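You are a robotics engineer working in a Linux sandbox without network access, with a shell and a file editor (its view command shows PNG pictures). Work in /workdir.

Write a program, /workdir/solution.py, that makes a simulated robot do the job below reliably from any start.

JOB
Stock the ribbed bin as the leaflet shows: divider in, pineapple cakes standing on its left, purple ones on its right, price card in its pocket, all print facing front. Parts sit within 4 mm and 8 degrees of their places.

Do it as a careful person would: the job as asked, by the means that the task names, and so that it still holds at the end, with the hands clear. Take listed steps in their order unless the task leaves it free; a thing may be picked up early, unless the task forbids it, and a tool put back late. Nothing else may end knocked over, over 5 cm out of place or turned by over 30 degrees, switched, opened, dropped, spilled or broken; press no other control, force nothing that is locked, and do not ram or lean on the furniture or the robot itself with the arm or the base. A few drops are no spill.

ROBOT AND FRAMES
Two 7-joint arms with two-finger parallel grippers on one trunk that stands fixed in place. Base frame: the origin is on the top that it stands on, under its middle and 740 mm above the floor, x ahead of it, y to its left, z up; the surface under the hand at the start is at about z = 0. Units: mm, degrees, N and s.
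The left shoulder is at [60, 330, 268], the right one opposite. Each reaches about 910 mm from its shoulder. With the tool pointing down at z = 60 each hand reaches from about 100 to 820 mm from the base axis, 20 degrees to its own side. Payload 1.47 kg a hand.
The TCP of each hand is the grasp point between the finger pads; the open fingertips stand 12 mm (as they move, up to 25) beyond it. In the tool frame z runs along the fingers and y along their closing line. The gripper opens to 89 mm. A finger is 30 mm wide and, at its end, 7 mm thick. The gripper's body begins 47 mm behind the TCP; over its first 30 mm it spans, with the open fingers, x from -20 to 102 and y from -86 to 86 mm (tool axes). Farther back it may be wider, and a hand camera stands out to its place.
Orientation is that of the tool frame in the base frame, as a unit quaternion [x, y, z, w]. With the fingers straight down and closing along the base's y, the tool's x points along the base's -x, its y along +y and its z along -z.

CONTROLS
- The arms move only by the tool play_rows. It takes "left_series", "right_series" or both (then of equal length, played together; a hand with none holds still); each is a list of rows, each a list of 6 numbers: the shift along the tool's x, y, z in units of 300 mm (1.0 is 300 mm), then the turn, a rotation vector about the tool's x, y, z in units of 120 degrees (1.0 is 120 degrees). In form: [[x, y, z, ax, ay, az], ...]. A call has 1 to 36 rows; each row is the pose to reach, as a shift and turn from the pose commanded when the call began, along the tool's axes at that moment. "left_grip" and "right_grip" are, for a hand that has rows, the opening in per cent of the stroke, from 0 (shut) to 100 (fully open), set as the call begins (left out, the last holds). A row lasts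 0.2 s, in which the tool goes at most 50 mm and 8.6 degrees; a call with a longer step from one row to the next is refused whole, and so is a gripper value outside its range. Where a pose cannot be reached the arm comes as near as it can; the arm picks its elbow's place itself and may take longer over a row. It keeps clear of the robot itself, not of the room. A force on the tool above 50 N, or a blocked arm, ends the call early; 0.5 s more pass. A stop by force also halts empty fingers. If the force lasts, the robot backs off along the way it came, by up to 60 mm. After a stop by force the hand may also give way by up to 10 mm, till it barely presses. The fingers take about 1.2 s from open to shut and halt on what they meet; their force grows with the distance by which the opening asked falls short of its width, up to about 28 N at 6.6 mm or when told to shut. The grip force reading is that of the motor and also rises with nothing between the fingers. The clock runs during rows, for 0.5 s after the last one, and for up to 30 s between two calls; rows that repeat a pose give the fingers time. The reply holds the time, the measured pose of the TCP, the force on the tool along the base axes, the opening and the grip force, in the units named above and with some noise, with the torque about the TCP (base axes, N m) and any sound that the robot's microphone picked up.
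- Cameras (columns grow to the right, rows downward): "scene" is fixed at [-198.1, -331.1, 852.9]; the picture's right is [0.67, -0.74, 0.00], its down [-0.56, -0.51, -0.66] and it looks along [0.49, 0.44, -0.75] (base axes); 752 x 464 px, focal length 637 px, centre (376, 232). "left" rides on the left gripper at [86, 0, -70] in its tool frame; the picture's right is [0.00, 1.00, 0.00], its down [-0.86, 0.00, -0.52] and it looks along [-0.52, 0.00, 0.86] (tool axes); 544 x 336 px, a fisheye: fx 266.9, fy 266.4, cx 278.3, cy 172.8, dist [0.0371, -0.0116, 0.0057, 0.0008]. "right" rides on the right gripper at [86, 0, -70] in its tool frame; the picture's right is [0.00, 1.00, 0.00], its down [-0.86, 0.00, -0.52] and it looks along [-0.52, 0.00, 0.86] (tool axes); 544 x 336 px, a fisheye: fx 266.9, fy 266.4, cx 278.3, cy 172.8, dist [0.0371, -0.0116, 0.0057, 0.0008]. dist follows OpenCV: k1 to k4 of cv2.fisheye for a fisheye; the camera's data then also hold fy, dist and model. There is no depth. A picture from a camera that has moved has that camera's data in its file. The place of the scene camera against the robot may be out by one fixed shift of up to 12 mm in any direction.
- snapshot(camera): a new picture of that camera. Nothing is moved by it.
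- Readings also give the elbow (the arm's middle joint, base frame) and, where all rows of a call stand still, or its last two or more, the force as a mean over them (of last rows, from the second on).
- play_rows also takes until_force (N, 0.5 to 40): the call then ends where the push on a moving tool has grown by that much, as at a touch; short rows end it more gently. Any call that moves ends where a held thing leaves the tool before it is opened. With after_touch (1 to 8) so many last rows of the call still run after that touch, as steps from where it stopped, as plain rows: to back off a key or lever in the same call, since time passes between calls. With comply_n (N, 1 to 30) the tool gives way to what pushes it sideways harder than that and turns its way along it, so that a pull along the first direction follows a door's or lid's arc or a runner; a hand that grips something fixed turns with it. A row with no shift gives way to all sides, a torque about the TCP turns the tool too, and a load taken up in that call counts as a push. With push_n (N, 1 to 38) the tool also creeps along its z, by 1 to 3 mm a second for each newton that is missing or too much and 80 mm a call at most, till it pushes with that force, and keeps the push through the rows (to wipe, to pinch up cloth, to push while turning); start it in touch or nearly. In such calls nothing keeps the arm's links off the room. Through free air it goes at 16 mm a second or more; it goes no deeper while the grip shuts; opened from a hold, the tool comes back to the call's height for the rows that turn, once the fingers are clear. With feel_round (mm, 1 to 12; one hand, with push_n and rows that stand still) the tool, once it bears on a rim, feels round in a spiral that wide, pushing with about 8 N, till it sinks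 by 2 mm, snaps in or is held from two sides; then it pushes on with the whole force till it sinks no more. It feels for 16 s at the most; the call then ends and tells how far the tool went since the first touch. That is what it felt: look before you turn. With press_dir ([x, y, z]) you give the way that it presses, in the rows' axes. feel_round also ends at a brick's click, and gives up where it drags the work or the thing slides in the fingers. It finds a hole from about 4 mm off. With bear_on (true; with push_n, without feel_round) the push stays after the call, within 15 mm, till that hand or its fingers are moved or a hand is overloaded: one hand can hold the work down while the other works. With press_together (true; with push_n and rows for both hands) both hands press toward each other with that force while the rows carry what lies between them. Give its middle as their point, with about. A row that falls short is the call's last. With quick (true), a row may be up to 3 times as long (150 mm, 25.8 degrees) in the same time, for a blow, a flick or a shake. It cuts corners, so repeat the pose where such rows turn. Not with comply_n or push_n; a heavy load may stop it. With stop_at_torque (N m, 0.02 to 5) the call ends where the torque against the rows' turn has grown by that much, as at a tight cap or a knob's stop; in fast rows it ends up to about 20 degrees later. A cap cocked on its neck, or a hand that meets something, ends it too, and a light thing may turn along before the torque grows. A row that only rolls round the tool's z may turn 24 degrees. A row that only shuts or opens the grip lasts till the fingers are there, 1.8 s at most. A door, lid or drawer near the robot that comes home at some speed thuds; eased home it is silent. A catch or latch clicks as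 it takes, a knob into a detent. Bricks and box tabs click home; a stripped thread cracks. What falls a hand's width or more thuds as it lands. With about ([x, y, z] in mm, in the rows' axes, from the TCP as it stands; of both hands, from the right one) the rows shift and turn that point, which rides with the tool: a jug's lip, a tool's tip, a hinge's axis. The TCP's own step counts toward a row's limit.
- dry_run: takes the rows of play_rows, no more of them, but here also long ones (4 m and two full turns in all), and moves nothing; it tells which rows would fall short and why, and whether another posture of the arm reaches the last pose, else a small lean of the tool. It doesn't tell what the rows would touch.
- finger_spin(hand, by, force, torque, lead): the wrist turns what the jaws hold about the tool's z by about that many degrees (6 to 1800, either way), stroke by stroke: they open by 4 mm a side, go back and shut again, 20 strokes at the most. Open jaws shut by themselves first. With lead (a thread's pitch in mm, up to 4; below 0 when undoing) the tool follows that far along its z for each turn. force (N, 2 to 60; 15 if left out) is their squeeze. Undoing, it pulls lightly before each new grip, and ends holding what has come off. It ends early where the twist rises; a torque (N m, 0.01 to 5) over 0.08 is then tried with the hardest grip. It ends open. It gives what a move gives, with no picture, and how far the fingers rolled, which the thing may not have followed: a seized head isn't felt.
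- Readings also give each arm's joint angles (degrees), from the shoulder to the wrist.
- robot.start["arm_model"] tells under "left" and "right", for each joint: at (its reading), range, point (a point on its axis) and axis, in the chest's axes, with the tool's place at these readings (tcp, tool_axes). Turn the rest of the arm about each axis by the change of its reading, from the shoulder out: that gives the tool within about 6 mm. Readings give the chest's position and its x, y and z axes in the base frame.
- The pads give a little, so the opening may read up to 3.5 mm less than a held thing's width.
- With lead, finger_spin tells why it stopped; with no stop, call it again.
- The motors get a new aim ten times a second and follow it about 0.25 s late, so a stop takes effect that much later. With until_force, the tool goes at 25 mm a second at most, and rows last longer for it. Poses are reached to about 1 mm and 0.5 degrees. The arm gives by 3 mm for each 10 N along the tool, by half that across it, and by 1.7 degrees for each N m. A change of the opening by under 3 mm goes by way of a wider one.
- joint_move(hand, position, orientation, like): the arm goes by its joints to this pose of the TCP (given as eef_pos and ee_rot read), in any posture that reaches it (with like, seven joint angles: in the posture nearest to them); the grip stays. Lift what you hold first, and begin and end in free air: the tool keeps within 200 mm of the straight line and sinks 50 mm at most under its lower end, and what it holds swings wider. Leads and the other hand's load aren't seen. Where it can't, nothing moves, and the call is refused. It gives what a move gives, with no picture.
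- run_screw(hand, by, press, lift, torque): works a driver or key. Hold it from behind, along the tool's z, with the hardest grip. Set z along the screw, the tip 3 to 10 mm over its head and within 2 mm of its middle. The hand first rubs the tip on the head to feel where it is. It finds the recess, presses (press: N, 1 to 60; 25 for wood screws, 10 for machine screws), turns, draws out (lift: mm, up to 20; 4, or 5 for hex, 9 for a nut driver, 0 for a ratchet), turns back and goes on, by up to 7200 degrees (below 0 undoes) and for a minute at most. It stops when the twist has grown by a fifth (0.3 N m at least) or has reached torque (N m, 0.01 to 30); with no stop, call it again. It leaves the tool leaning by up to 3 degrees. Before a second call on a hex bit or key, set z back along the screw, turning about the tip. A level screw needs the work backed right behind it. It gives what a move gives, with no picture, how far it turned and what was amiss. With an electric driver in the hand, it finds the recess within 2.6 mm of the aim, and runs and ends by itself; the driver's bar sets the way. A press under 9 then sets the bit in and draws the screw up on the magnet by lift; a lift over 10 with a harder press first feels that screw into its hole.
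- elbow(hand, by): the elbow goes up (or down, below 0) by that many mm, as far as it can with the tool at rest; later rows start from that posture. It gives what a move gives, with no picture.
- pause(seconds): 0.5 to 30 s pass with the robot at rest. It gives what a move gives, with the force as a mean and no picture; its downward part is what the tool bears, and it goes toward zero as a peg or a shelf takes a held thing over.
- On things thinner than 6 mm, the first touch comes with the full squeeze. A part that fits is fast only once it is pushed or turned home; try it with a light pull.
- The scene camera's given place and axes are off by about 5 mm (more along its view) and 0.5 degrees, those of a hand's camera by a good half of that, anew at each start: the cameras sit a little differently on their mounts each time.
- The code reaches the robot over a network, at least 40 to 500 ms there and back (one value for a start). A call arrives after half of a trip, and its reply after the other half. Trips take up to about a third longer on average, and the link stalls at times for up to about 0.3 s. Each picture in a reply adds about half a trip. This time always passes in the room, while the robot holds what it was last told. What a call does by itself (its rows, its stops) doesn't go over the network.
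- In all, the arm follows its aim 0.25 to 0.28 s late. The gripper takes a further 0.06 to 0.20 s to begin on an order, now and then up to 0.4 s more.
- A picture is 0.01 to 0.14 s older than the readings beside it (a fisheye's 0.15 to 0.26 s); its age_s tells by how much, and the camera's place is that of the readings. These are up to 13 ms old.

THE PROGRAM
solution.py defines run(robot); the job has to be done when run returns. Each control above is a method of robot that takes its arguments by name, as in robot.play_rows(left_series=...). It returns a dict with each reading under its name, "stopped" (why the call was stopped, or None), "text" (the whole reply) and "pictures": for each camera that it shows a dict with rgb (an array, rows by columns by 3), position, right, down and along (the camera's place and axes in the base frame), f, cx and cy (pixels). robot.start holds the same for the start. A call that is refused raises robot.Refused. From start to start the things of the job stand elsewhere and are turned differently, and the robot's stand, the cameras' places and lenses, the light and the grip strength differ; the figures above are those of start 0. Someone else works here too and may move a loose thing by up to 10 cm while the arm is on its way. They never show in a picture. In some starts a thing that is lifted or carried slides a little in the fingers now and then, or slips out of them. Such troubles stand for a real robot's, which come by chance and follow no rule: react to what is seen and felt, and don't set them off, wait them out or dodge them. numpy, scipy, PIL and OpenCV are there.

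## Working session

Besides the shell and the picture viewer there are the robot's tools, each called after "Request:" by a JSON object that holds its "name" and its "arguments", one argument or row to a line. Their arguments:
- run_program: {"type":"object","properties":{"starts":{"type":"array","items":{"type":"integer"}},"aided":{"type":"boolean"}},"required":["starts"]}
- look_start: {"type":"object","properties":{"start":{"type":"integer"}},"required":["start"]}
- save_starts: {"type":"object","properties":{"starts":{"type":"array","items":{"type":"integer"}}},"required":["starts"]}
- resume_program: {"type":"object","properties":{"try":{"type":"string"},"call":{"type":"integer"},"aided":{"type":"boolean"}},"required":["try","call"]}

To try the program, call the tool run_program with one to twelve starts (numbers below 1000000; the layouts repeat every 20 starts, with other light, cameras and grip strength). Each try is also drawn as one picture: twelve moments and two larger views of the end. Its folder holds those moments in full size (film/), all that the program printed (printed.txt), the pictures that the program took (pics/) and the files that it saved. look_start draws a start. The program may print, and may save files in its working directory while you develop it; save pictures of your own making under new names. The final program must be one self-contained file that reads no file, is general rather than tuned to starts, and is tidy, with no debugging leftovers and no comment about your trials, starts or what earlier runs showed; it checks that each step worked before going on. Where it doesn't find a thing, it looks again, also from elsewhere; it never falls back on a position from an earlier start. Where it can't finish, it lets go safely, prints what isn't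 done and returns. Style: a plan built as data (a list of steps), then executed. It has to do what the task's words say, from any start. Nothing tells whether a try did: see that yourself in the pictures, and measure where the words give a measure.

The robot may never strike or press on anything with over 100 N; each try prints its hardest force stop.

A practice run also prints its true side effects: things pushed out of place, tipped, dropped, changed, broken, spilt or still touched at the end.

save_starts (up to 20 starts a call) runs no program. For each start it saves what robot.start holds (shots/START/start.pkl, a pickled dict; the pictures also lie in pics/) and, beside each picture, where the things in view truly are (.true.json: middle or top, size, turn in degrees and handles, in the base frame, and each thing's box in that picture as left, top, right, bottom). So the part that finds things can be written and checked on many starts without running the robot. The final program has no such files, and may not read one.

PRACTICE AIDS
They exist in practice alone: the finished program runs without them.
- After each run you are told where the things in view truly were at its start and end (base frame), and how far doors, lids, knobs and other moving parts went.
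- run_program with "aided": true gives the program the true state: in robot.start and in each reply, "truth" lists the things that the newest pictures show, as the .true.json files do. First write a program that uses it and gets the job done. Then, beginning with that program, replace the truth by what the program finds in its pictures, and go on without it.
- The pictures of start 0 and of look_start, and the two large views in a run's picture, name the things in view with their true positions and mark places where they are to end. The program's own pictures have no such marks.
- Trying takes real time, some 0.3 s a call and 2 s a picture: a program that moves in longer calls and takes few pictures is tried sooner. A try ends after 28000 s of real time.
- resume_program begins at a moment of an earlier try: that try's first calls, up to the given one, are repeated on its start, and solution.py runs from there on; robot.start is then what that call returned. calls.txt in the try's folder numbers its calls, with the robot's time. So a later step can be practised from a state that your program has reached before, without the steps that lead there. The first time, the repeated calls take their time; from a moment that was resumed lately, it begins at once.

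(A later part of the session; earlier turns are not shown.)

```bash
cd /workdir/src; wc -l p?.py; cat build.sh; cat p1.py
```

```text
  201 p1.py
  212 p2.py
  253 p3.py
  112 p4.py
  123 p5.py
  332 p6.py
  285 p7.py
   12 p8.py
 1530 total
#!/bin/bash
# build.sh [extra dev files]: with no arguments the final program
cd /workdir/src; cat p[1-9].py "$@" > /workdir/solution.py; python -m pyflakes /workdir/solution.py 2>/dev/null | head; python -c "import ast;ast.parse(open('/workdir/solution.py').read())"; wc -l /workdir/solution.py
"""Stock the ribbed bin: divider, pineapple cakes, purple cakes, price card.

Lengths are in mm, angles in degrees, and poses are 4 x 4 matrices. The frame of a part has x through
its thickness (the print faces -x), y along its length and z up. The frame of the bin lies under the
middle of its ribs, with x from the card pocket to the back wall and y to its left.
"""
import itertools
from dataclasses import dataclass, replace
from functools import cache, cached_property

import cv2
import numpy as np
from scipy.ndimage import map_coordinates
from scipy.optimize import least_squares, linear_sum_assignment
from scipy.spatial.transform import Rotation


# ---------------------------------------------------------------- poses

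def frame(x=0.0, y=0.0, z=0.0, yaw=0.0, pitch=0.0, roll=0.0):
    pose = np.eye(4)
    pose[:3, :3] = Rotation.from_euler('ZYX', [yaw, pitch, roll], degrees=True).as_matrix()
    pose[:3, 3] = x, y, z
    return pose


def twist(step):
    """The pose of a shift (three numbers) and a rotation vector (three more)."""
    pose = np.eye(4)
    pose[:3, :3] = cv2.Rodrigues(np.radians(np.array(step[3:], float)))[0]
    pose[:3, 3] = step[:3]
    return pose


def between(a, b):
    """The shift and rotation vector that lead from pose a to pose b, along the axes of a."""
    step = np.linalg.inv(a) @ b
    return np.r_[step[:3, 3], Rotation.from_matrix(step[:3, :3]).as_rotvec(degrees=True)]


def carry(pose, points):
    return np.asarray(points, float) @ pose[:3, :3].T + pose[:3, 3]


def local(pose, points):
    return (np.asarray(points, float) - pose[:3, 3]) @ pose[:3, :3]


def at_height(pose, z):
    moved = pose.copy()
    moved[2, 3] = z
    return moved


def raised(pose, by):
    return at_height(pose, pose[2, 3] + by)


def levelled(pose):
    return frame(*pose[:2, 3], 0, yaw_of(pose))


def distance(a, b):
    return np.linalg.norm(a[:3, 3] - b[:3, 3])


def tool(x, y, z, yaw, lean=0.0):
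    """A tool pointing down. At yaw 0 its camera is towards -x; the lean tips its wrist away from the camera."""
    return frame(x, y, z, yaw, 180 + lean)


def wrap(angle):
    return (angle + 180) % 360 - 180


def heading(vector):
    return np.degrees(np.arctan2(vector[1], vector[0]))


def tilt_of(pose):
    """How far a tool is from pointing down."""
    return np.degrees(np.arccos(np.clip(-pose[2, 2], -1, 1)))


def yaw_of(pose):
    return wrap(heading(pose[:, 1]) - 90)


# ---------------------------------------------------------------- shapes

class Prism:
    """A convex outline in x and z, drawn out along y, with points along its edges."""

    def __init__(self, outline, length, spacing=5.0):
        outline = cv2.convexHull(np.float32(outline))[:, 0].astype(float)
        count = len(outline)
        near = np.insert(outline, 1, -length / 2, axis=1)
        far = np.insert(outline, 1, length / 2, axis=1)
        sides = np.cross([0, 1, 0], np.roll(near, -1, 0) - near)
        normals = np.vstack([sides / np.linalg.norm(sides, axis=1, keepdims=True), [0, -1, 0], [0, 1, 0]])
        self.corners = np.vstack([near, far])
        self.normals, self.reach = normals, (self.corners @ normals.T).max(0)
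        samples = []
        for i in range(count):
            j = (i + 1) % count
            for a, b, faces in ((near[i], far[i], [(i - 1) % count, i]), (near[i], near[j], [i, count]),
                                (far[i], far[j], [i, count + 1])):
                upper, lower = sorted(normals[faces], key=lambda normal: -normal[2])
                span = np.linalg.norm(b - a)
                steps = max(1, int(span / spacing))
                samples += [(a + (b - a) * (k + 0.5) / steps, (b - a) / span, upper, lower) for k in range(steps)]
        self.points, self.tangents, self.upper, self.lower = np.array(samples).transpose(1, 0, 2)

    def hides(self, pose, points, eye):
        """Which of the points this solid, standing at the pose, hides from the eye."""
        points = local(pose, points)
        depth = self.reach - 0.15 - points @ self.normals.T
        slope = (local(pose, eye) - points) @ self.normals.T
        crossing = depth / np.where(abs(slope) < 1e-9, 1e-9, slope)
        return np.where(slope < 0, crossing, 0).max(-1, initial=0) < np.where(slope >= 0, crossing, 1).min(-1, initial=1)

    def distances(self, pose, points):
        """About how far the points are outside this solid; below zero inside it."""
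        return (local(pose, points) @ self.normals.T - self.reach).max(-1)


def clearance(these, those):
    """The room between two lists of (solid, pose); below zero where they overlap."""
    room = []
    for solids, others in ((these, those), (those, these)):
        points = np.concatenate([carry(pose, solid.points) for solid, pose in others])
        room += [solid.distances(pose, points).min() for solid, pose in solids]
    return min(room)


def near(solids, point, reach):
    return [(solid, pose) for solid, pose in solids if solid.distances(pose, point) < reach]


def placed(pose, solids):
    return [(solid, pose @ where) for solid, where in solids]


def box(thickness, length, low, high, spacing=5.0):
    half = thickness / 2
    return Prism([(-half, low), (half, low), (half, high), (-half, high)], length, spacing)


HALF_TURN = frame(yaw=180)
PITCH = 44.0
COLUMN = 54.0
CAKE_RADIUS = 27.3
CAKE_SIZE = np.array([13, CAKE_RADIUS, CAKE_RADIUS])
RIB = Prism([(-6, 3), (6, 3), (6, 34.3), (2.2, 41.1), (-2.2, 41.1), (-6, 34.3)], 42.7)
RIBS = [frame((k - 2.5) * PITCH, side * COLUMN) for k in range(6) for side in (1, -1)]
GUIDE = box(11, 12, 0, 58)
TRAY = box(270, 200, 0, 11.4, spacing=4)
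PILLOW = [(-3, -37), (3, -37), (15, -22), (15, 22), (3, 38), (-3, 38), (-15, 22), (-15, -22)]
PACK = Prism(PILLOW, 98)
PACK_BODY = [(Prism(PILLOW, 56), frame()), (box(4, 96, -37, 37), frame())]
DIVIDER = box(3, 252, -44, 44)
CARD = box(2, 90, -27, 27, spacing=3)


@cache
def hand(gap):
    """The solids of a gripper in its tool frame."""
    inner, tip = gap / 2, 25 - 13 * (gap / 89) ** 2.5
    knuckle = (49 + 0.4 * gap, -44 - 24 * (gap / 89) ** 2)
    finger = Prism([(inner, tip), (inner + 7, tip), (inner + 12, tip - 9), (inner + 12, tip - 42), (inner, tip - 42)], 32)
    link = Prism([(inner + 2, tip - 42), (inner + 12, tip - 38), knuckle, (45, -85), (30, -50)], 26, spacing=8)
    body = Prism([(-22, -47), (22, -47), (37, -160), (-37, -160)], 102, spacing=12)
    camera = Prism([(-58, -125), (-58, -81), (75, -66), (102, -64), (108, -100), (35, -130)], 38, spacing=12)
    return ([(solid, frame(yaw=yaw)) for solid in (finger, link) for yaw in (90, -90)]
            + [(solid, frame()) for solid in (body, camera, box(90, 90, -330, -160, spacing=30))])


def bulge(y, z):
    """Half the thickness of a pack at a point of its face."""
    return 14.5 * (1 - (abs(y) / 45) ** 2.6).clip(0) * np.sqrt((1 - (z / 37) ** 2).clip(0))


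@dataclass(frozen=True)
class Kind:
    """How parts of one kind are shaped and handled."""
    solid: Prism
    middle: float       # height of its middle over its lower edge
    grip: float         # height of the TCP over its middle
    widths: tuple       # gaps that the shut fingers may read when they hold it
    opening: float      # gap of the fingers round it
    offsets: tuple      # where along its length it may be held
    leans: tuple        # how far the tool may lean along its length
    sag: float          # how far it may have slid down in the fingers and still count as home when it touches


CAKES = {'pineapple': COLUMN, 'purple': -COLUMN}
KINDS = {
    'divider': Kind(DIVIDER, 44, 26, (1, 6), 22, (0,), (0,), 25),
    'card': Kind(CARD, 27, 28, (0.8, 5), 18, (22, -22), (0, 15, 30), 13),
    **dict.fromkeys(CAKES, Kind(PACK, 37, 30, (24, 34), 33.5, (0,), (0, 15, 30), 22)),
}
```

```bash
cd /workdir/src; cat p2.py p3.py
```

```text
# ---------------------------------------------------------------- pictures

def ramp(value, low, high):
    return np.clip((value - low) / (high - low), 0, 1)


@dataclass
class Lens:
    """What is learnt about one camera: the colour that it gives the table, and how it sits off its mount."""
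    table: np.ndarray = None
    mount: tuple = (0.0,) * 6
    known: bool = False


class View:
    """One picture, with the means to project points into it and to tell its colours apart."""

    def __init__(self, picture, lens):
        self.picture, self.lens = picture, lens
        left, _, right = np.linalg.svd(np.array([picture['right'], picture['down'], picture['along']], float).T)
        self.nominal = frame(*picture['position'])
        self.nominal[:3, :3] = left @ right
        self.rgb = picture['rgb'].astype(np.float32)
        if lens.table is None:
            lens.table = self.table_colour()

    def table_colour(self):
        pixels = self.rgb.reshape(-1, 3)
        pixels = pixels[(pixels.min(1) > 30) & (pixels.max(1) < 1.45 * pixels.min(1))]
        colour = np.median(pixels, 0)
        for _ in range(5):
            tint = np.log(pixels / colour)
            tint = abs(tint - tint.mean(1, keepdims=True)).max(1)
            colour = np.median(pixels[tint <= max(0.04, np.percentile(tint, 20))], 0)
        return colour

    @property
    def pose(self):
        return self.nominal @ twist(self.lens.mount)

    @property
    def eye(self):
        return self.pose[:3, 3]

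    def project(self, points):
        picture, ray = self.picture, local(self.pose, points)
        radius = np.hypot(ray[..., 0], ray[..., 1]) + 1e-9
        angle = np.arctan2(radius, ray[..., 2])
        if 'dist' in picture:
            bent = angle * np.polyval([*picture['dist'][::-1], 1], angle ** 2)
        else:
            bent = np.tan(np.minimum(angle, 1.4))
        focal = [picture['f'], picture.get('fy', picture['f'])]
        return ray[..., :2] * (bent / radius)[..., None] * focal + [picture['cx'], picture['cy']]

    def inside(self, pixels, margin=2):
        return ((pixels >= margin) & (pixels <= np.array(self.rgb.shape[1::-1]) - 1 - margin)).all(-1)

    def sample(self, name, points):
        """A map's values where the points show; zero outside the picture."""
        pixels = self.project(points).astype(np.float32)
        flat = pixels.reshape(-1, pixels.shape[-2], 2)
        return cv2.remap(self.maps[name], flat, None, cv2.INTER_LINEAR).reshape(pixels.shape[:-1])

    @cached_property
    def maps(self):
        """Maps of the picture, each high where its namesake shows."""
        red, green, blue = cv2.split((cv2.GaussianBlur(self.rgb, (0, 0), 0.6) + 2) / self.lens.table.astype(np.float32))
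        total = red + green + blue
        warm, cool = (red - green) / total, (blue - (red + green) / 2) / total
        lit = ramp(np.maximum(red, blue), 0.2, 0.3)
        strength = np.hypot(warm, cool)
        hue = np.degrees(np.arctan2(cool, warm)) + 28 * strength

        def hues(low, high, soft=3):
            return ramp(hue, low - soft, low + soft) * ramp(hue, high + soft, high - soft) * lit

        maps = {
            'light': total / 3,
            'cool': cool * lit,
            'divider edge': red - green,
            'card edge': total / 3,
            'blue edge': (blue - red) * 1.5,
            'brown edge': red - blue,
            'pineapple cake': red - 0.7 * blue,
            'purple cake': 1.5 * red - 1.6 * green + 0.5 * blue,
            'grey': ramp(strength, 0.07, 0.04) * ramp(total, 1.2, 1.6),
            'blue': hues(103, 142) * ramp(strength, 0.03, 0.16),
            'brown': hues(-53, -39) * ramp(strength, 0.04, 0.15) * ramp(strength, 0.31, 0.26),
            'purple': hues(18, 80) * ramp(strength, 0.04, 0.12),
            'pineapple': hues(-72, -42, 2) * ramp(strength - 0.014 * (hue + 47), 0.22, 0.28) * ramp(strength, 0.08, 0.14),
            'divider': hues(-41, -24, 2) * ramp(warm, 0.14, 0.28),
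            'card': ramp(((red + blue) / 2 - green) / total, 0.008, 0.018) * ramp(strength, 0.12, 0.08) * ramp(total, 1.6, 2),
            'lime': hues(-108, -84) * ramp(strength, 0.05, 0.15),
            'dark': 1 - lit,
        }
        relief = maps['light'] / cv2.medianBlur((maps['light'] * 100).clip(1, 255).astype(np.uint8), 31) * 100 - 1
        maps['ridge'] = relief.clip(-0.15, 0.15) / 0.15 * maps['grey']
        for tray in ('blue', 'brown'):
            maps[tray + ' tray'] = maps[tray] - maps['grey']
        return {name: values.astype(np.float32) for name, values in maps.items()}


# ---------------------------------------------------------------- finding things

MOUNT_DOUBT = (2, 2, 3, 0.15, 0.15, 0.15)


def search(view, marks, centre, reach, yaws, cell=2.5):
    """Coarse poses of an upright thing, best first. Marks are level patches: (map, z, weight, x, y, dx, dy)."""
    size = int(max(np.hypot(abs(x) + dx / 2, abs(y) + dy / 2) for *_, x, y, dx, dy in marks) / cell) + 1
    steps = np.arange(-size - int(reach / cell), size + int(reach / cell) + 1) * cell
    grid = np.stack(np.meshgrid(steps + centre[0], steps + centre[1]), -1)
    layers = {key: view.sample(key[0], np.insert(grid, 2, key[1], axis=2)) for key in {mark[:2] for mark in marks}}
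    found = []
    for yaw in yaws:
        stencils = {key: np.zeros((2 * size + 1,) * 2, np.float32) for key in layers}
        for name, z, weight, x, y, dx, dy in marks:
            corners = carry(frame(yaw=yaw), [(x + i * dx / 2, y + j * dy / 2, 0)
                                             for i, j in ((-1, -1), (1, -1), (1, 1), (-1, 1))])
            cv2.fillConvexPoly(stencils[name, z], np.int32((corners[:, :2] / cell + size) * 16), weight, shift=4)
        score = sum(cv2.matchTemplate(layers[key], stencils[key], cv2.TM_CCORR) for key in layers)
        _, best, _, (i, j) = cv2.minMaxLoc(score)
        total = sum(abs(stencil).sum() for stencil in stencils.values())
        found.append((best / total, frame(*grid[j + size, i + size], 0, yaw)))
    return sorted(found, key=lambda entry: -entry[0])


def edge_points(view, solid, pose, name, blockers):
    """Points on a solid's edges that the view should show, each with a point along and a point inside the edge."""
    sight = local(pose, view.eye) - solid.points
    sight /= np.linalg.norm(sight, axis=1, keepdims=True)
    upper, lower = (sight * solid.upper).sum(1) > 0.03, (sight * solid.lower).sum(1) > 0.03
    inward = -solid.upper - solid.lower
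    shown = upper != lower
    if name == 'light' and solid is RIB:
        shown = upper & (solid.upper[:, 2] > 0.1)
        inward = solid.upper * (solid.upper * solid.lower).sum(1, keepdims=True) - solid.lower
    points = carry(pose, np.stack([solid.points, solid.points + solid.tangents / 10, solid.points + inward / 10], 1)[shown])
    for blocker, where in blockers:
        points = points[~blocker.hides(where, points[:, 0], view.eye)]
    return points[view.inside(view.project(points[:, 0]), 4)]


def match_edges(view, name, points, span):
    """Where the map rises most steeply across each edge point: (pixels, normals, weights, usable)."""
    here, along, inner = view.project(points).transpose(1, 0, 2)
    normal = (along - here)[:, ::-1] * [-1, 1]
    normal *= (np.sign((normal * (inner - here)).sum(1)) / np.linalg.norm(normal, axis=1).clip(1e-9))[:, None]
    steps = np.arange(-span - 1, span + 1.01, 0.25)
    across = (here[:, None] + steps[:, None] * normal[:, None]).transpose(2, 0, 1)[::-1]
    profile = map_coordinates(view.maps[name], across, order=1, mode='nearest')
    rise = profile[:, 8:] - profile[:, :-8]
    peak = rise.argmax(1)
    index, rows = peak.clip(1, rise.shape[1] - 2), np.arange(len(peak))
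    before, top, after = rise[rows, index - 1], rise[rows, index], rise[rows, index + 1]
    offset = steps[index + 4] + 0.125 * (before - after) / np.minimum(before - 2 * top + after, -1e-6)
    full = 0.2
    weight = np.where((peak == index) & (top > full / 4), np.minimum(top / full, 1), 0)
    usable = map_coordinates(view.maps['dark'], across, order=1, mode='nearest').max(1) < 0.5
    return here + offset[:, None].clip(-span, span) * normal, normal, weight, usable


def tame(misfit, scale):
    """Misfits, shrunk where they exceed the scale so that stray matches count for little."""
    return np.sign(misfit) * scale * np.sqrt(np.log1p((misfit / scale) ** 2))


def fit_edges(views, solids, pose, slack, blockers=(), fixed=(), spans=(7, 4, 2.5, 1.5), lens=None):
    """Lay a thing's edges onto the views. Returns its pose and the share of edges borne out, both lengthwise and across.

    solids are (solid, pose in the thing, map); blockers ride with the thing and fixed ones stand in the room.
    slack is the doubt in each of the pose's six freedoms. With a lens, its mount is fitted as well.
    """
    slack = np.array(slack, float)
    free = np.flatnonzero(slack)
    doubt = np.r_[slack[free], MOUNT_DOUBT if lens else []]
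    guess = np.r_[np.zeros(len(free)), lens.mount if lens else []]

    def posed(numbers):
        step = np.zeros(6)
        step[free] = numbers[:len(free)]
        if lens:
            lens.mount = numbers[len(free):]
        return pose @ twist(step)

    def misfit(numbers):
        now = posed(numbers)
        return np.concatenate([((view.project(carry(now, points)) - pixels) * normal).sum(1)
                               for view, points, pixels, normal in matches])

    for span in spans:
        now, matches, weights, axes = posed(guess), [], [], []
        hiding = placed(now, blockers) + list(fixed)
        for view, name in itertools.product(views, sorted({name for *_, name in solids})):
            points = np.concatenate([edge_points(view, solid, now @ where, name, ())
                                     for solid, where, its in solids if its == name])
            for solid, where in hiding:
                points = points[~solid.hides(where, points[:, 0], view.eye)]
            pixels, normal, weight, usable = match_edges(view, name, points, span)
            matches.append((view, local(now, points[usable, 0]), pixels[usable], normal[usable]))
            weights.append(weight[usable])
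            axes.append(abs((points[usable, 1] - points[usable, 0]) @ now[:3, :3]).argmax(1))
        weights, axes = np.concatenate(weights), np.concatenate(axes)
        if np.count_nonzero(weights) < 12:
            return pose, 0.0
        guess = least_squares(lambda numbers: np.r_[tame(misfit(numbers) * weights, 0.15 * span + 0.1), 0.5 * numbers / doubt],
                              guess, x_scale=doubt, xtol=1e-4, ftol=1e-4).x
    borne, main = (abs(misfit(guess)) < 0.8) & (weights > 0), axes == np.bincount(axes).argmax()
    return posed(guess), min(borne[group].sum() / max(group.sum(), 10) for group in (main, ~main))


ON_TABLE = (5, 5, 0, 0, 0, 3)
LOOSELY_ON_TABLE = (5, 5, 5, 0.3, 0.3, 3)
RIB_MARKS = ([('ridge', 38, -0.3, 0, side * COLUMN, 330, 44) for side in (1, -1)]
             + [('ridge', 38, 1.0, rib[0, 3], rib[1, 3], 8, 42) for rib in RIBS])


@dataclass(eq=False)
class Part:
    """A divider, pack or card, and its pose in the bin or tray that holds it."""
    name: str
    holder: 'Holder'
    seat: np.ndarray
    certainty: float = 0.0      # how clearly the print has been seen on the side where the seat has it
    done: bool = False

    @property
    def kind(self):
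        return KINDS[self.name]

    @property
    def pose(self):
        return self.holder.pose @ self.seat

    @property
    def solid(self):
        return self.kind.solid, self.pose


class Holder:
    """A bin or tray that stands on the table."""

    def __init__(self, name, parts):
        self.name, self.all_parts, self.pose = name, parts, None

    @property
    def parts(self):
        return [part for part in self.all_parts if part.holder is self]

    @property
    def blockers(self):
        return [(part.kind.solid, part.seat) for part in self.parts]

    @property
    def solids(self):
        parts = [placed(part.pose, PACK_BODY) if part.name in CAKES else [part.solid] for part in self.parts]
        return sum(parts, placed(self.pose, self.body + [(RIB, rib) for rib in self.ribs]))

    def fit(self, view, pose, fixed):
        """The pose near the given one that best suits the view, and the share of its edges that the view bears out."""
        slack = ON_TABLE if view.lens.known else LOOSELY_ON_TABLE
        return fit_edges([view], self.edges, pose, slack, self.blockers, fixed, spans=(6, 4, 3, 2, 1.5))

    def seek(self, view, centre, reach, fixed=()):
        """The pose at which the view shows it, anywhere within reach of the centre, or None."""
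        yaws = np.arange(-90, 90, 3) + (0 if self.pose is None else yaw_of(self.pose))
        for _, pose in search(view, self.marks, centre, reach, yaws)[:3]:
            pose, share = self.fit(view, pose, fixed)
            if share > 0.4:
                return pose
        return None

    def follow(self, view, fixed=()):
        """Bring its pose up to date. False if the view doesn't show it near where it was."""
        pose, share = self.fit(view, self.pose, fixed)
        moved = abs(between(self.pose, pose)).max()
        if moved > 8 or share < (0.33 if moved < 3 else 0.5):
            return False
        self.pose = pose
        return True

    def orient(self, views):
        """Tell its two ends apart. False if the views leave that open."""
        turned = self.pose @ HALF_TURN
        lead = sum(self.sign(view, self.pose) - self.sign(view, turned) for view in views)
        if lead < -0.5:
            self.pose = turned
        return abs(lead) > 0.5

    def free_seats(self):
        """The poses, facing either way, at which a pack could stand in one of its empty slots."""
        return [slot @ turn for slot in self.slots if not self.part_at(slot) for turn in (frame(), HALF_TURN)]

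    def part_at(self, seat):
        return next((part for part in self.parts if distance(part.seat, seat) < 20), None)

    def take_stock(self, views):
        """Make the list of its parts agree with the views."""
        for place in [dict.fromkeys(CAKES, slot) for slot in self.slots] + self.stands:
            shares = {name: [colour_at(view, name, self.pose @ seat) for view in views] for name, seat in place.items()}
            share, name = max((np.mean(seen) if name in CAKES else max(seen), name) for name, seen in shares.items())
            part = self.part_at(place[name])
            if part and (share < 0.5 or part.name != name):
                part.holder = part = None
            if share >= 0.5:
                self.examine(part or self.add(name, place[name]), views)

    def examine(self, part, views):
        """Note which way the print of a part faces."""
        part.certainty += facing(views, part.name, part.pose)
        if part.certainty < 0:
            part.seat, part.certainty = part.seat @ HALF_TURN, -part.certainty

    def add(self, name, seat):
        self.all_parts.append(Part(name, self, seat))
        return self.all_parts[-1]


class Tray(Holder):
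    """A tray, with x along its rack and y towards the side that the rack is on."""

    middle = 35
    slots = [frame(k * PITCH, 35, 45) for k in range(-2, 3)]
    stands = [{'divider': frame(0, -66, 52, -90), 'card': frame(0, -65, 37, -90)}]
    ribs = [frame((k - 2.5) * PITCH, 35, 4) for k in range(6)]
    body = [(TRAY, frame(z=-2)), (box(200, 22, 0, 30), frame(0, -66))]

    def __init__(self, colour, parts):
        super().__init__(colour + ' tray', parts)
        self.edges = [(TRAY, frame(), colour + ' edge')]
        self.marks = [(self.name, 10, -1, 0, 0, 300, 230), (self.name, 10, 1, 0, 0, 270, 200)]

    def sign(self, view, pose):
        """How clearly the view shows packs on the side where this pose has the rack."""
        return sum(colour_at(view, name, pose @ slot) for name in CAKES for slot in self.slots) / len(self.slots)

    def examine(self, part, views):
        """Also note where along its stand the divider or the card is."""
        super().examine(part, views)
        if part.name not in CAKES:
            hiding = [other.solid for other in self.parts if other is not part]
            pose, share = fit_edges(views, [(part.kind.solid, frame(), part.name + ' edge')], part.pose,
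                                    (0.5, 5, 1, 0.3, 2, 0.3), fixed=hiding)
            if share > 0.4:
                part.seat = part.seat @ frame(y=local(part.pose, pose[:3, 3])[1])


class Bin(Holder):
    """The ribbed bin."""

    middle = 0
    slots = [frame(k * PITCH, y, 41) for y in CAKES.values() for k in range(2, -3, -1)]
    guides, pocket = frame(-4, 0, 48, 90), frame(-139.3, 0, 65)
    stands = [{'divider': guides}, {'card': pocket}]
    ribs = RIBS
    body = [(box(258, 219, 0, 4), frame(-4)), (box(13, 219, 0, 60), frame(-138)), (box(3, 219, 0, 105), frame(125)),
            *[(box(258, 3, 0, 105), frame(-4, y)) for y in (109.5, -109.5)]]

    def __init__(self, parts):
        super().__init__('bin', parts)

    @property
    def edges(self):
        return ([(RIB, rib, 'light') for rib in RIBS]
                + [(DIVIDER, part.seat, 'divider edge') for part in self.parts if part.name == 'divider'])

    @property
    def blockers(self):
        return super().blockers + [(RIB, rib) for rib in RIBS] + [(GUIDE, frame(x)) for x in (-127, 119)]

    @property
    def marks(self):
        marks = list(RIB_MARKS)
        for part in self.parts:
            x, y = part.seat[:2, 3]
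            if part.name == 'divider':
                marks += [('divider', z, weight, x, y, length, 5)
                          for z in (60, 88) for weight, length in ((-2, 330), (2, 252))]
            elif part.name in CAKES:
                marks.append((part.name, 60, 0.4, x, y, 22, 50))
        return marks

    @staticmethod
    def sign(view, pose):
        """How clearly the view shows the bluish card pocket at the end where this pose has it."""
        def tint(x, across):
            points = carry(pose, [(x, y, 54) for y in across])
            return np.median(view.sample('cool', points)) if view.inside(view.project(points)).all() else np.nan

        along, beside = np.arange(-40, 41, 5), np.r_[-75:-55:3, 57:76:3]
        strip = np.mean([tint(x, along) for x in (-142, -139, -136)])
        return np.nan_to_num((strip - np.max([tint(-160, along), tint(-139, beside)])) / 0.02)

    def calibrate(self, views, poses):
        """Fit a camera's mount and the bin's pose to views of the empty bin, given the pose that each shows."""
        lens, corners = views[0].lens, np.concatenate([carry(rib, RIB.corners) for rib in RIBS])
        start = levelled(poses[0])
        shown = [view.project(carry(pose, corners)) for view, pose in zip(views, poses)]

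        def misfit(numbers):
            lens.mount = numbers[3:]
            points = carry(start @ frame(*numbers[:2], 0, numbers[2]), corners)
            return np.concatenate([(view.project(points) - pixels).ravel() for view, pixels in zip(views, shown)]
                                  + [numbers[3:] / MOUNT_DOUBT])

        numbers = least_squares(misfit, np.zeros(9)).x
        lens.mount, lens.known = numbers[3:], True
        self.pose, share = fit_edges(views, self.edges, start @ frame(*numbers[:2], 0, numbers[2]), ON_TABLE,
                                     self.blockers, spans=(2.5, 1.5, 1.5), lens=lens)
        return share


def patch(x, ys, zs):
    return [(x, y, z) for y in ys for z in zs]


def colour_at(view, name, pose):
    """How much of a part's colour the view shows where it would be at this pose."""
    points = {
        'divider': patch(0, range(-110, 111, 10), (30, 36, 41)),
        'card': patch(0, range(-38, 39, 4), range(8, 24, 3)),
    }.get(name, [(x, y, 20) for x in range(-6, 7, 2) for y in range(-18, 19, 3)])
    return view.sample(name, carry(pose, points)).mean()


def printed(view, name, pose):
    """How much the front of a part at this pose looks printed (above zero) or plain (below); zero if hidden."""
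    in_front = ramp(-local(pose, view.eye)[0], 10, 60)
    if name not in CAKES:
        lime = view.sample('lime', carry(pose, patch(-1, range(-38, -9, 3), range(-10, 1, 2)))).mean()
        return (lime - 0.3) * in_front * (name == 'card')
    y, z = np.meshgrid(np.arange(-22.0, 23), np.arange(15.0, 25))
    points = carry(pose, np.dstack([-bulge(y, z), y, z]))
    light = view.sample('light', points)
    if light.min() == 0 or view.sample('dark', points).mean() > 0.3:
        return 0.0
    return np.log(abs(light[:, 2:] - light[:, :-2]).mean() / np.median(light) / 0.06) * in_front


def facing(views, name, pose):
    """Above zero if the part at this pose has its print on the front, below zero if on the back."""
    return sum(printed(view, name, pose) - printed(view, name, pose @ HALF_TURN) for view in views)


def cake_offset(view, name, pose):
    """How far along its length a pack stands off this pose, by the two ends of its cake; None if they don't show."""
    _, aside, above = local(pose, view.eye)
    offsets = np.arange(-14, 14.1, 0.25)
    shifts = np.array([[(x, y, 0) for x in range(-8, 9)] for y in offsets])

    def level(point):
        return view.sample(name + ' cake', carry(pose, point + shifts))

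    steps = []
    for end in (1, -1):
        angle = np.arctan2(above, aside) + end * np.arccos(CAKE_RADIUS / np.hypot(aside, above))
        outward = np.array([0, np.cos(angle), np.sin(angle)])
        fall = np.mean([level(outward * (CAKE_RADIUS - d)) - level(outward * (CAKE_RADIUS + d))
                        for d in (0.5, 1, 1.5, 2)], 0)
        steps.append(np.median(fall, 1).clip(0) / max(np.median(level(0)), 0.2) + 0.01)
    score = np.sqrt(steps[0] * steps[1])
    return offsets[score.argmax()] if score.max() > 0.05 else None
```

```bash
cd /workdir/src; cat p4.py p5.py
```

```text
# ---------------------------------------------------------------- finding a fallen pack

def skin():
    """Patches of a pack's film: their middles, their areas as outward vectors, and which are printed or labelled."""
    dy, dz = 7.0, 7.4
    side, y, z = (grid.ravel() for grid in np.meshgrid([-1, 1], np.arange(-5.5, 6) * dy, np.arange(-4.5, 5) * dz))
    areas = np.stack([side * dy * dz, (bulge(y - dy / 2, z) - bulge(y + dy / 2, z)) * dz,
                      (bulge(y, z - dz / 2) - bulge(y, z + dz / 2)) * dy], 1)
    inked = (abs(y) > np.where(side < 0, 28, 33)) | ((z > 0) & ((side < 0) | (z < 30)))
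    label = (side > 0) & (abs(y - 14) < 14) & (z < -8)
    return np.stack([side * bulge(y, z), y, z], 1), areas, inked, label


def lattice(middle, reach, cell):
    steps = [np.arange(at - far, at + far + 1, cell) for at, far in zip(middle, reach)]
    return np.stack(np.meshgrid(*steps, indexing='ij'), -1)


class Space:
    """The room that solids leave round a point, tabled on a grid."""

    cell = 5.0
    core = np.array(patch(0, np.linspace(-46, 46, 9), np.linspace(-35, 35, 7)))

    def __init__(self, solids, middle, reach):
        self.grid = lattice(middle, reach, self.cell)
        self.distances = np.full(self.grid.shape[:3], 50.0)
        for solid, pose in near(solids, middle, np.linalg.norm(reach)):
            self.distances = np.minimum(self.distances, solid.distances(pose, self.grid))

    def hidden(self, solids, eye):
        """A table of what the solids hide from the eye."""
        return sum((solid.hides(pose, self.grid, eye) for solid, pose in solids), 0 * self.distances).clip(max=1)

    def read(self, table, points):
        cells = np.moveaxis((points - self.grid[0, 0, 0]) / self.cell, -1, 0)
        return map_coordinates(table, cells, order=1, mode='nearest')

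    def room(self, poses):
        """For each pose of a pack, the room round each point of its core; below zero where it is in a solid."""
        points = self.core @ poses[..., :3, :3].swapaxes(-1, -2) + poses[..., None, :3, 3]
        return self.read(self.distances, points) - bulge(*self.core.T[1:])


class Sighting:
    """What some views show of a pack that isn't in any known place."""

    points, areas, inked, label = skin()

    def __init__(self, views, name, holders, solids, places):
        """Its middle is looked for among the places, and it cannot lie inside any of the solids."""
        self.views, self.random = views, np.random.default_rng(0)
        parts = [part for holder in holders for part in holder.parts]
        for view in views:
            colour = cv2.morphologyEx(view.maps[name], cv2.MORPH_CLOSE, np.ones((5, 5)))
            evidence = 2 * colour - 1 + (1 - colour) * view.maps['dark']
            for twin in (part for part in parts if part.name == name):
                outline = cv2.convexHull(np.int32(view.project(carry(twin.pose, PACK.corners * 1.05))))
                covered = cv2.fillConvexPoly(np.zeros(colour.shape, np.uint8), outline, 1) > 0
                evidence[covered] = evidence[covered].clip(max=0)
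            view.maps['evidence'] = cv2.GaussianBlur(evidence, (0, 0), 1.5)
            view.maps['blob'] = np.sqrt(cv2.blur(evidence.clip(0), (25, 25)).clip(0))
        colour = sum(view.sample('blob', places) for view in views)
        self.seeds = places.reshape(-1, 3)[np.argsort(-colour.ravel())[:200]]
        self.space = Space(solids, self.seeds[0], (90, 90, 90))
        opaque = [part.solid for part in parts] + [(RIB, holder.pose @ rib) for holder in holders for rib in holder.ribs]
        self.hidden = [self.space.hidden(near(opaque, self.seeds[0], 150), view.eye) for view in views]

    def score(self, poses):
        """For each pose, the area of the pack's colour that the views bear out less the area that they deny."""
        turns, middles = poses[:, :3, :3].astype(np.float32), poses[:, None, :3, 3].astype(np.float32)
        points = self.points.astype(np.float32) @ turns.transpose(0, 2, 1) + middles
        total = 10 * (self.space.room(poses) + 3).clip(max=0).sum(1)
        for view, hidden in zip(self.views, self.hidden):
            sight = ((view.eye.astype(np.float32) - middles) @ turns)[:, 0]
            far = np.linalg.norm(sight, axis=1)
            sight /= far[:, None]
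            ray, start = sight / CAKE_SIZE, self.points / CAKE_SIZE
            over_cake = (start ** 2).sum(1) - (ray @ start.T) ** 2 / (ray ** 2).sum(1, keepdims=True) < 1
            evidence = view.sample('evidence', points)
            borne, denied = evidence.clip(0), evidence.clip(max=0) * (1 - self.space.read(hidden, points))
            gain = np.where((self.inked | over_cake) & ~self.label, borne + denied, 0.7 * borne + 0.15 * denied)
            total += ((sight @ self.areas.T).clip(0) * gain).sum(1) * (230 / far) ** 2 / len(self.views)
        return total

    def scatter(self, poses, count, shift, turn):
        """For each pose, that many poses round it, itself first."""
        noise = self.random.normal(size=(len(poses), count, 6)) * np.repeat([shift, np.radians(turn)], 3)
        noise[:, 0] = 0
        steps = np.tile(np.eye(4), (len(poses), count, 1, 1))
        steps[..., :3, :3] = Rotation.from_rotvec(noise[..., 3:].reshape(-1, 3)).as_matrix().reshape(-1, count, 3, 3)
        steps[..., :3, 3] = noise[..., :3]
        return poses[:, None] @ steps

    def climb(self, poses, shifts):
        """The poses, each improved by trying ever smaller steps, best first."""
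        for shift in shifts:
            trials = self.scatter(poses, 24, shift, 2 * shift)
            scores = self.score(trials.reshape(-1, 4, 4)).reshape(len(poses), -1)
            poses = trials[np.arange(len(poses)), scores.argmax(1)]
        return poses[np.argsort(-scores.max(1))]

    def find(self):
        """The likeliest pose of the pack, and its score."""
        poses = self.scatter(np.array([frame(*point) for point in self.seeds]), 20, 0, 120).reshape(-1, 4, 4)
        poses = self.climb(poses[np.argsort(-self.score(poses))[:40]], np.geomspace(7, 3, 6))
        turns = [frame(yaw=yaw, roll=roll) for yaw in (0, 180) for roll in (0, 90, 180, 270)]
        poses = self.climb((poses[:4, None] @ turns).reshape(-1, 4, 4), np.geomspace(4, 1.5, 6))
        poses = self.climb(poses[:6], np.geomspace(2, 0.4, 12))
        return poses[0], self.score(poses[:1])[0]


# ---------------------------------------------------------------- the arms

HOVER = 185.0       # height of the TCP at which an empty hand travels and looks
CLEAR = 130.0       # height at which the lower edge of a part is carried


class Arm:
    """One arm with its gripper and camera."""

    def __init__(self, robot, hand):
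        self.robot, self.hand, self.reply = robot, hand, robot.start
        self.side = 1 if hand == 'left' else -1
        self.shoulder = np.array([60.0, 330.0 * self.side])
        self.rest = tool(310, 560, 270, -140) if hand == 'left' else tool(370, -450, 270, 160)
        self.aim, self.lens, self.opening = self.pose, Lens(), self.gap

    @property
    def pose(self):
        pose = frame(*self.reply[self.hand + '_eef_pos'])
        pose[:3, :3] = Rotation.from_quat(self.reply[self.hand + '_ee_rot']).as_matrix()
        return pose

    @property
    def gap(self):
        return self.reply[self.hand + '_finger_gap']

    @property
    def force(self):
        return np.array(self.reply[self.hand + '_wrist_force'])

    def bearing(self, pose):
        """The direction of the wrist from the shoulder."""
        return heading(carry(pose, [0, 0, -250])[:2] - self.shoulder)

    def roll(self, pose):
        """How far the last joint has to be turned from its middle."""
        return wrap(self.bearing(pose) - yaw_of(pose) - 180)

    def crowding(self, pose):
        """By how much a pose brings the hand too near a pillar of the robot, or too far from its shoulder."""
        tcp, wrist, camera = carry(pose, [(0, 0, 0), (0, 0, -250), (100, 0, -60)])[:, :2]
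        own, other, span = self.shoulder, self.shoulder * [1, -1], np.linalg.norm
        return sum(max(0, lack) for lack in (
            188 - span(wrist - own), 100 - span(camera - own), 228 - span(wrist - other), 170 - span(camera - other),
            210 - span(tcp - other), span(tcp - own) - 740))

    def rows(self, poses):
        return [(between(self.aim, pose) / [300, 300, 300, 120, 120, 120]).tolist() for pose in poses]

    def can_reach(self, poses, any_posture=False):
        text = self.robot.dry_run(**{self.hand + '_series': self.rows(poses)})['text']
        return 'fall short' not in text or (any_posture and 'another posture' in text)

    def move(self, way, pace=40, gap=None, touch=None, press=None, ease=False):
        """Go through the poses in straight lines, up to a touch or pressing down if so told. True on arrival."""
        poses, start = [], self.aim
        for pose in way:
            step = between(start, pose)
            count = int(np.ceil(max(np.linalg.norm(step[:3]) / pace, np.linalg.norm(step[3:]) / 6, 1)))
            poses += [start @ twist(step * k / count) for k in range(1, count + 1)]
            start = pose
        if ease:
            poses[-1:] = [start @ twist(-step / count * left) for left in (0.35, 0.12, 0.03, 0)]
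        options = {name: force for name, force in (('until_force', touch), ('push_n', press)) if force}
        if gap is not None:
            self.opening = gap
            options[self.hand + '_grip'] = float(min(gap / 0.888, 100))
        for first in range(0, len(poses), 36):
            batch = poses[first:first + 36]
            self.reply = self.robot.play_rows(**{self.hand + '_series': self.rows(batch)}, **options)
            if self.reply['stopped'] or 'out of reach' in self.reply['text']:
                self.aim = self.pose
                if 'changed' in (self.reply['stopped'] or ''):
                    self.aim[:3, :3] = batch[-1][:3, :3]
                return False
            self.aim = batch[-1].copy()
        return True

    def grip(self, gap):
        self.move([self.aim], gap=gap)

    def rise(self, height, pace=20):
        return self.move([at_height(self.aim, max(height, self.aim[2, 3]))], pace, ease=True)

    def travel(self, pose):
        """Go to a pose in free air, elbow up. True on arrival."""
        like = [-self.side * self.bearing(pose), -25, 0, 140, 0, 65, -self.side * self.roll(pose)]
        try:
            self.reply = self.robot.joint_move(hand=self.hand, position=pose[:3, 3].tolist(), like=list(map(float, like)),
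                                               orientation=Rotation.from_matrix(pose[:3, :3]).as_quat().tolist())
        except self.robot.Refused:
            way = self.arc(pose)
            return self.can_reach(way) and self.move(way, ease=True)
        self.aim = self.pose if self.reply['stopped'] else pose.copy()
        return not self.reply['stopped']

    def arc(self, goal):
        """Poses on a way round the shoulder that doesn't wind up the last joint."""
        def polar(pose):
            out = pose[:2, 3] - self.shoulder
            return np.array([heading(out), np.linalg.norm(out), pose[2, 3],
                             self.bearing(pose) - self.roll(pose) - 180, np.degrees(np.arcsin(pose[2, 0]))])

        way = np.linspace(polar(self.aim), polar(goal), 7)[1:-1]
        return [tool(*self.shoulder + frame(yaw=angle)[:2, 0] * radius, *rest) for angle, radius, *rest in way] + [goal]

    def look(self, gap=None):
        """A picture, taken once the arm and the fingers have come to rest."""
        self.move([self.aim] * 2, gap=gap)
        return View(self.robot.snapshot(camera=self.hand)['pictures'][self.hand], self.lens)

    def look_from(self, poses, gap=None):
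        """A picture from the first of the poses that is roomy and can be reached, or None."""
        for pose in sorted(poses, key=self.crowding)[:3]:
            if self.travel(pose):
                return self.look(gap)
        return None

    def over(self, spot, height, turn, lean, aside=0.0):
        """The pose over a spot at which the camera is turned that far from pointing away from the shoulder."""
        return tool(*spot[:2], height, heading(spot[:2] - self.shoulder) + turn - 180, lean) @ frame(y=aside)
```

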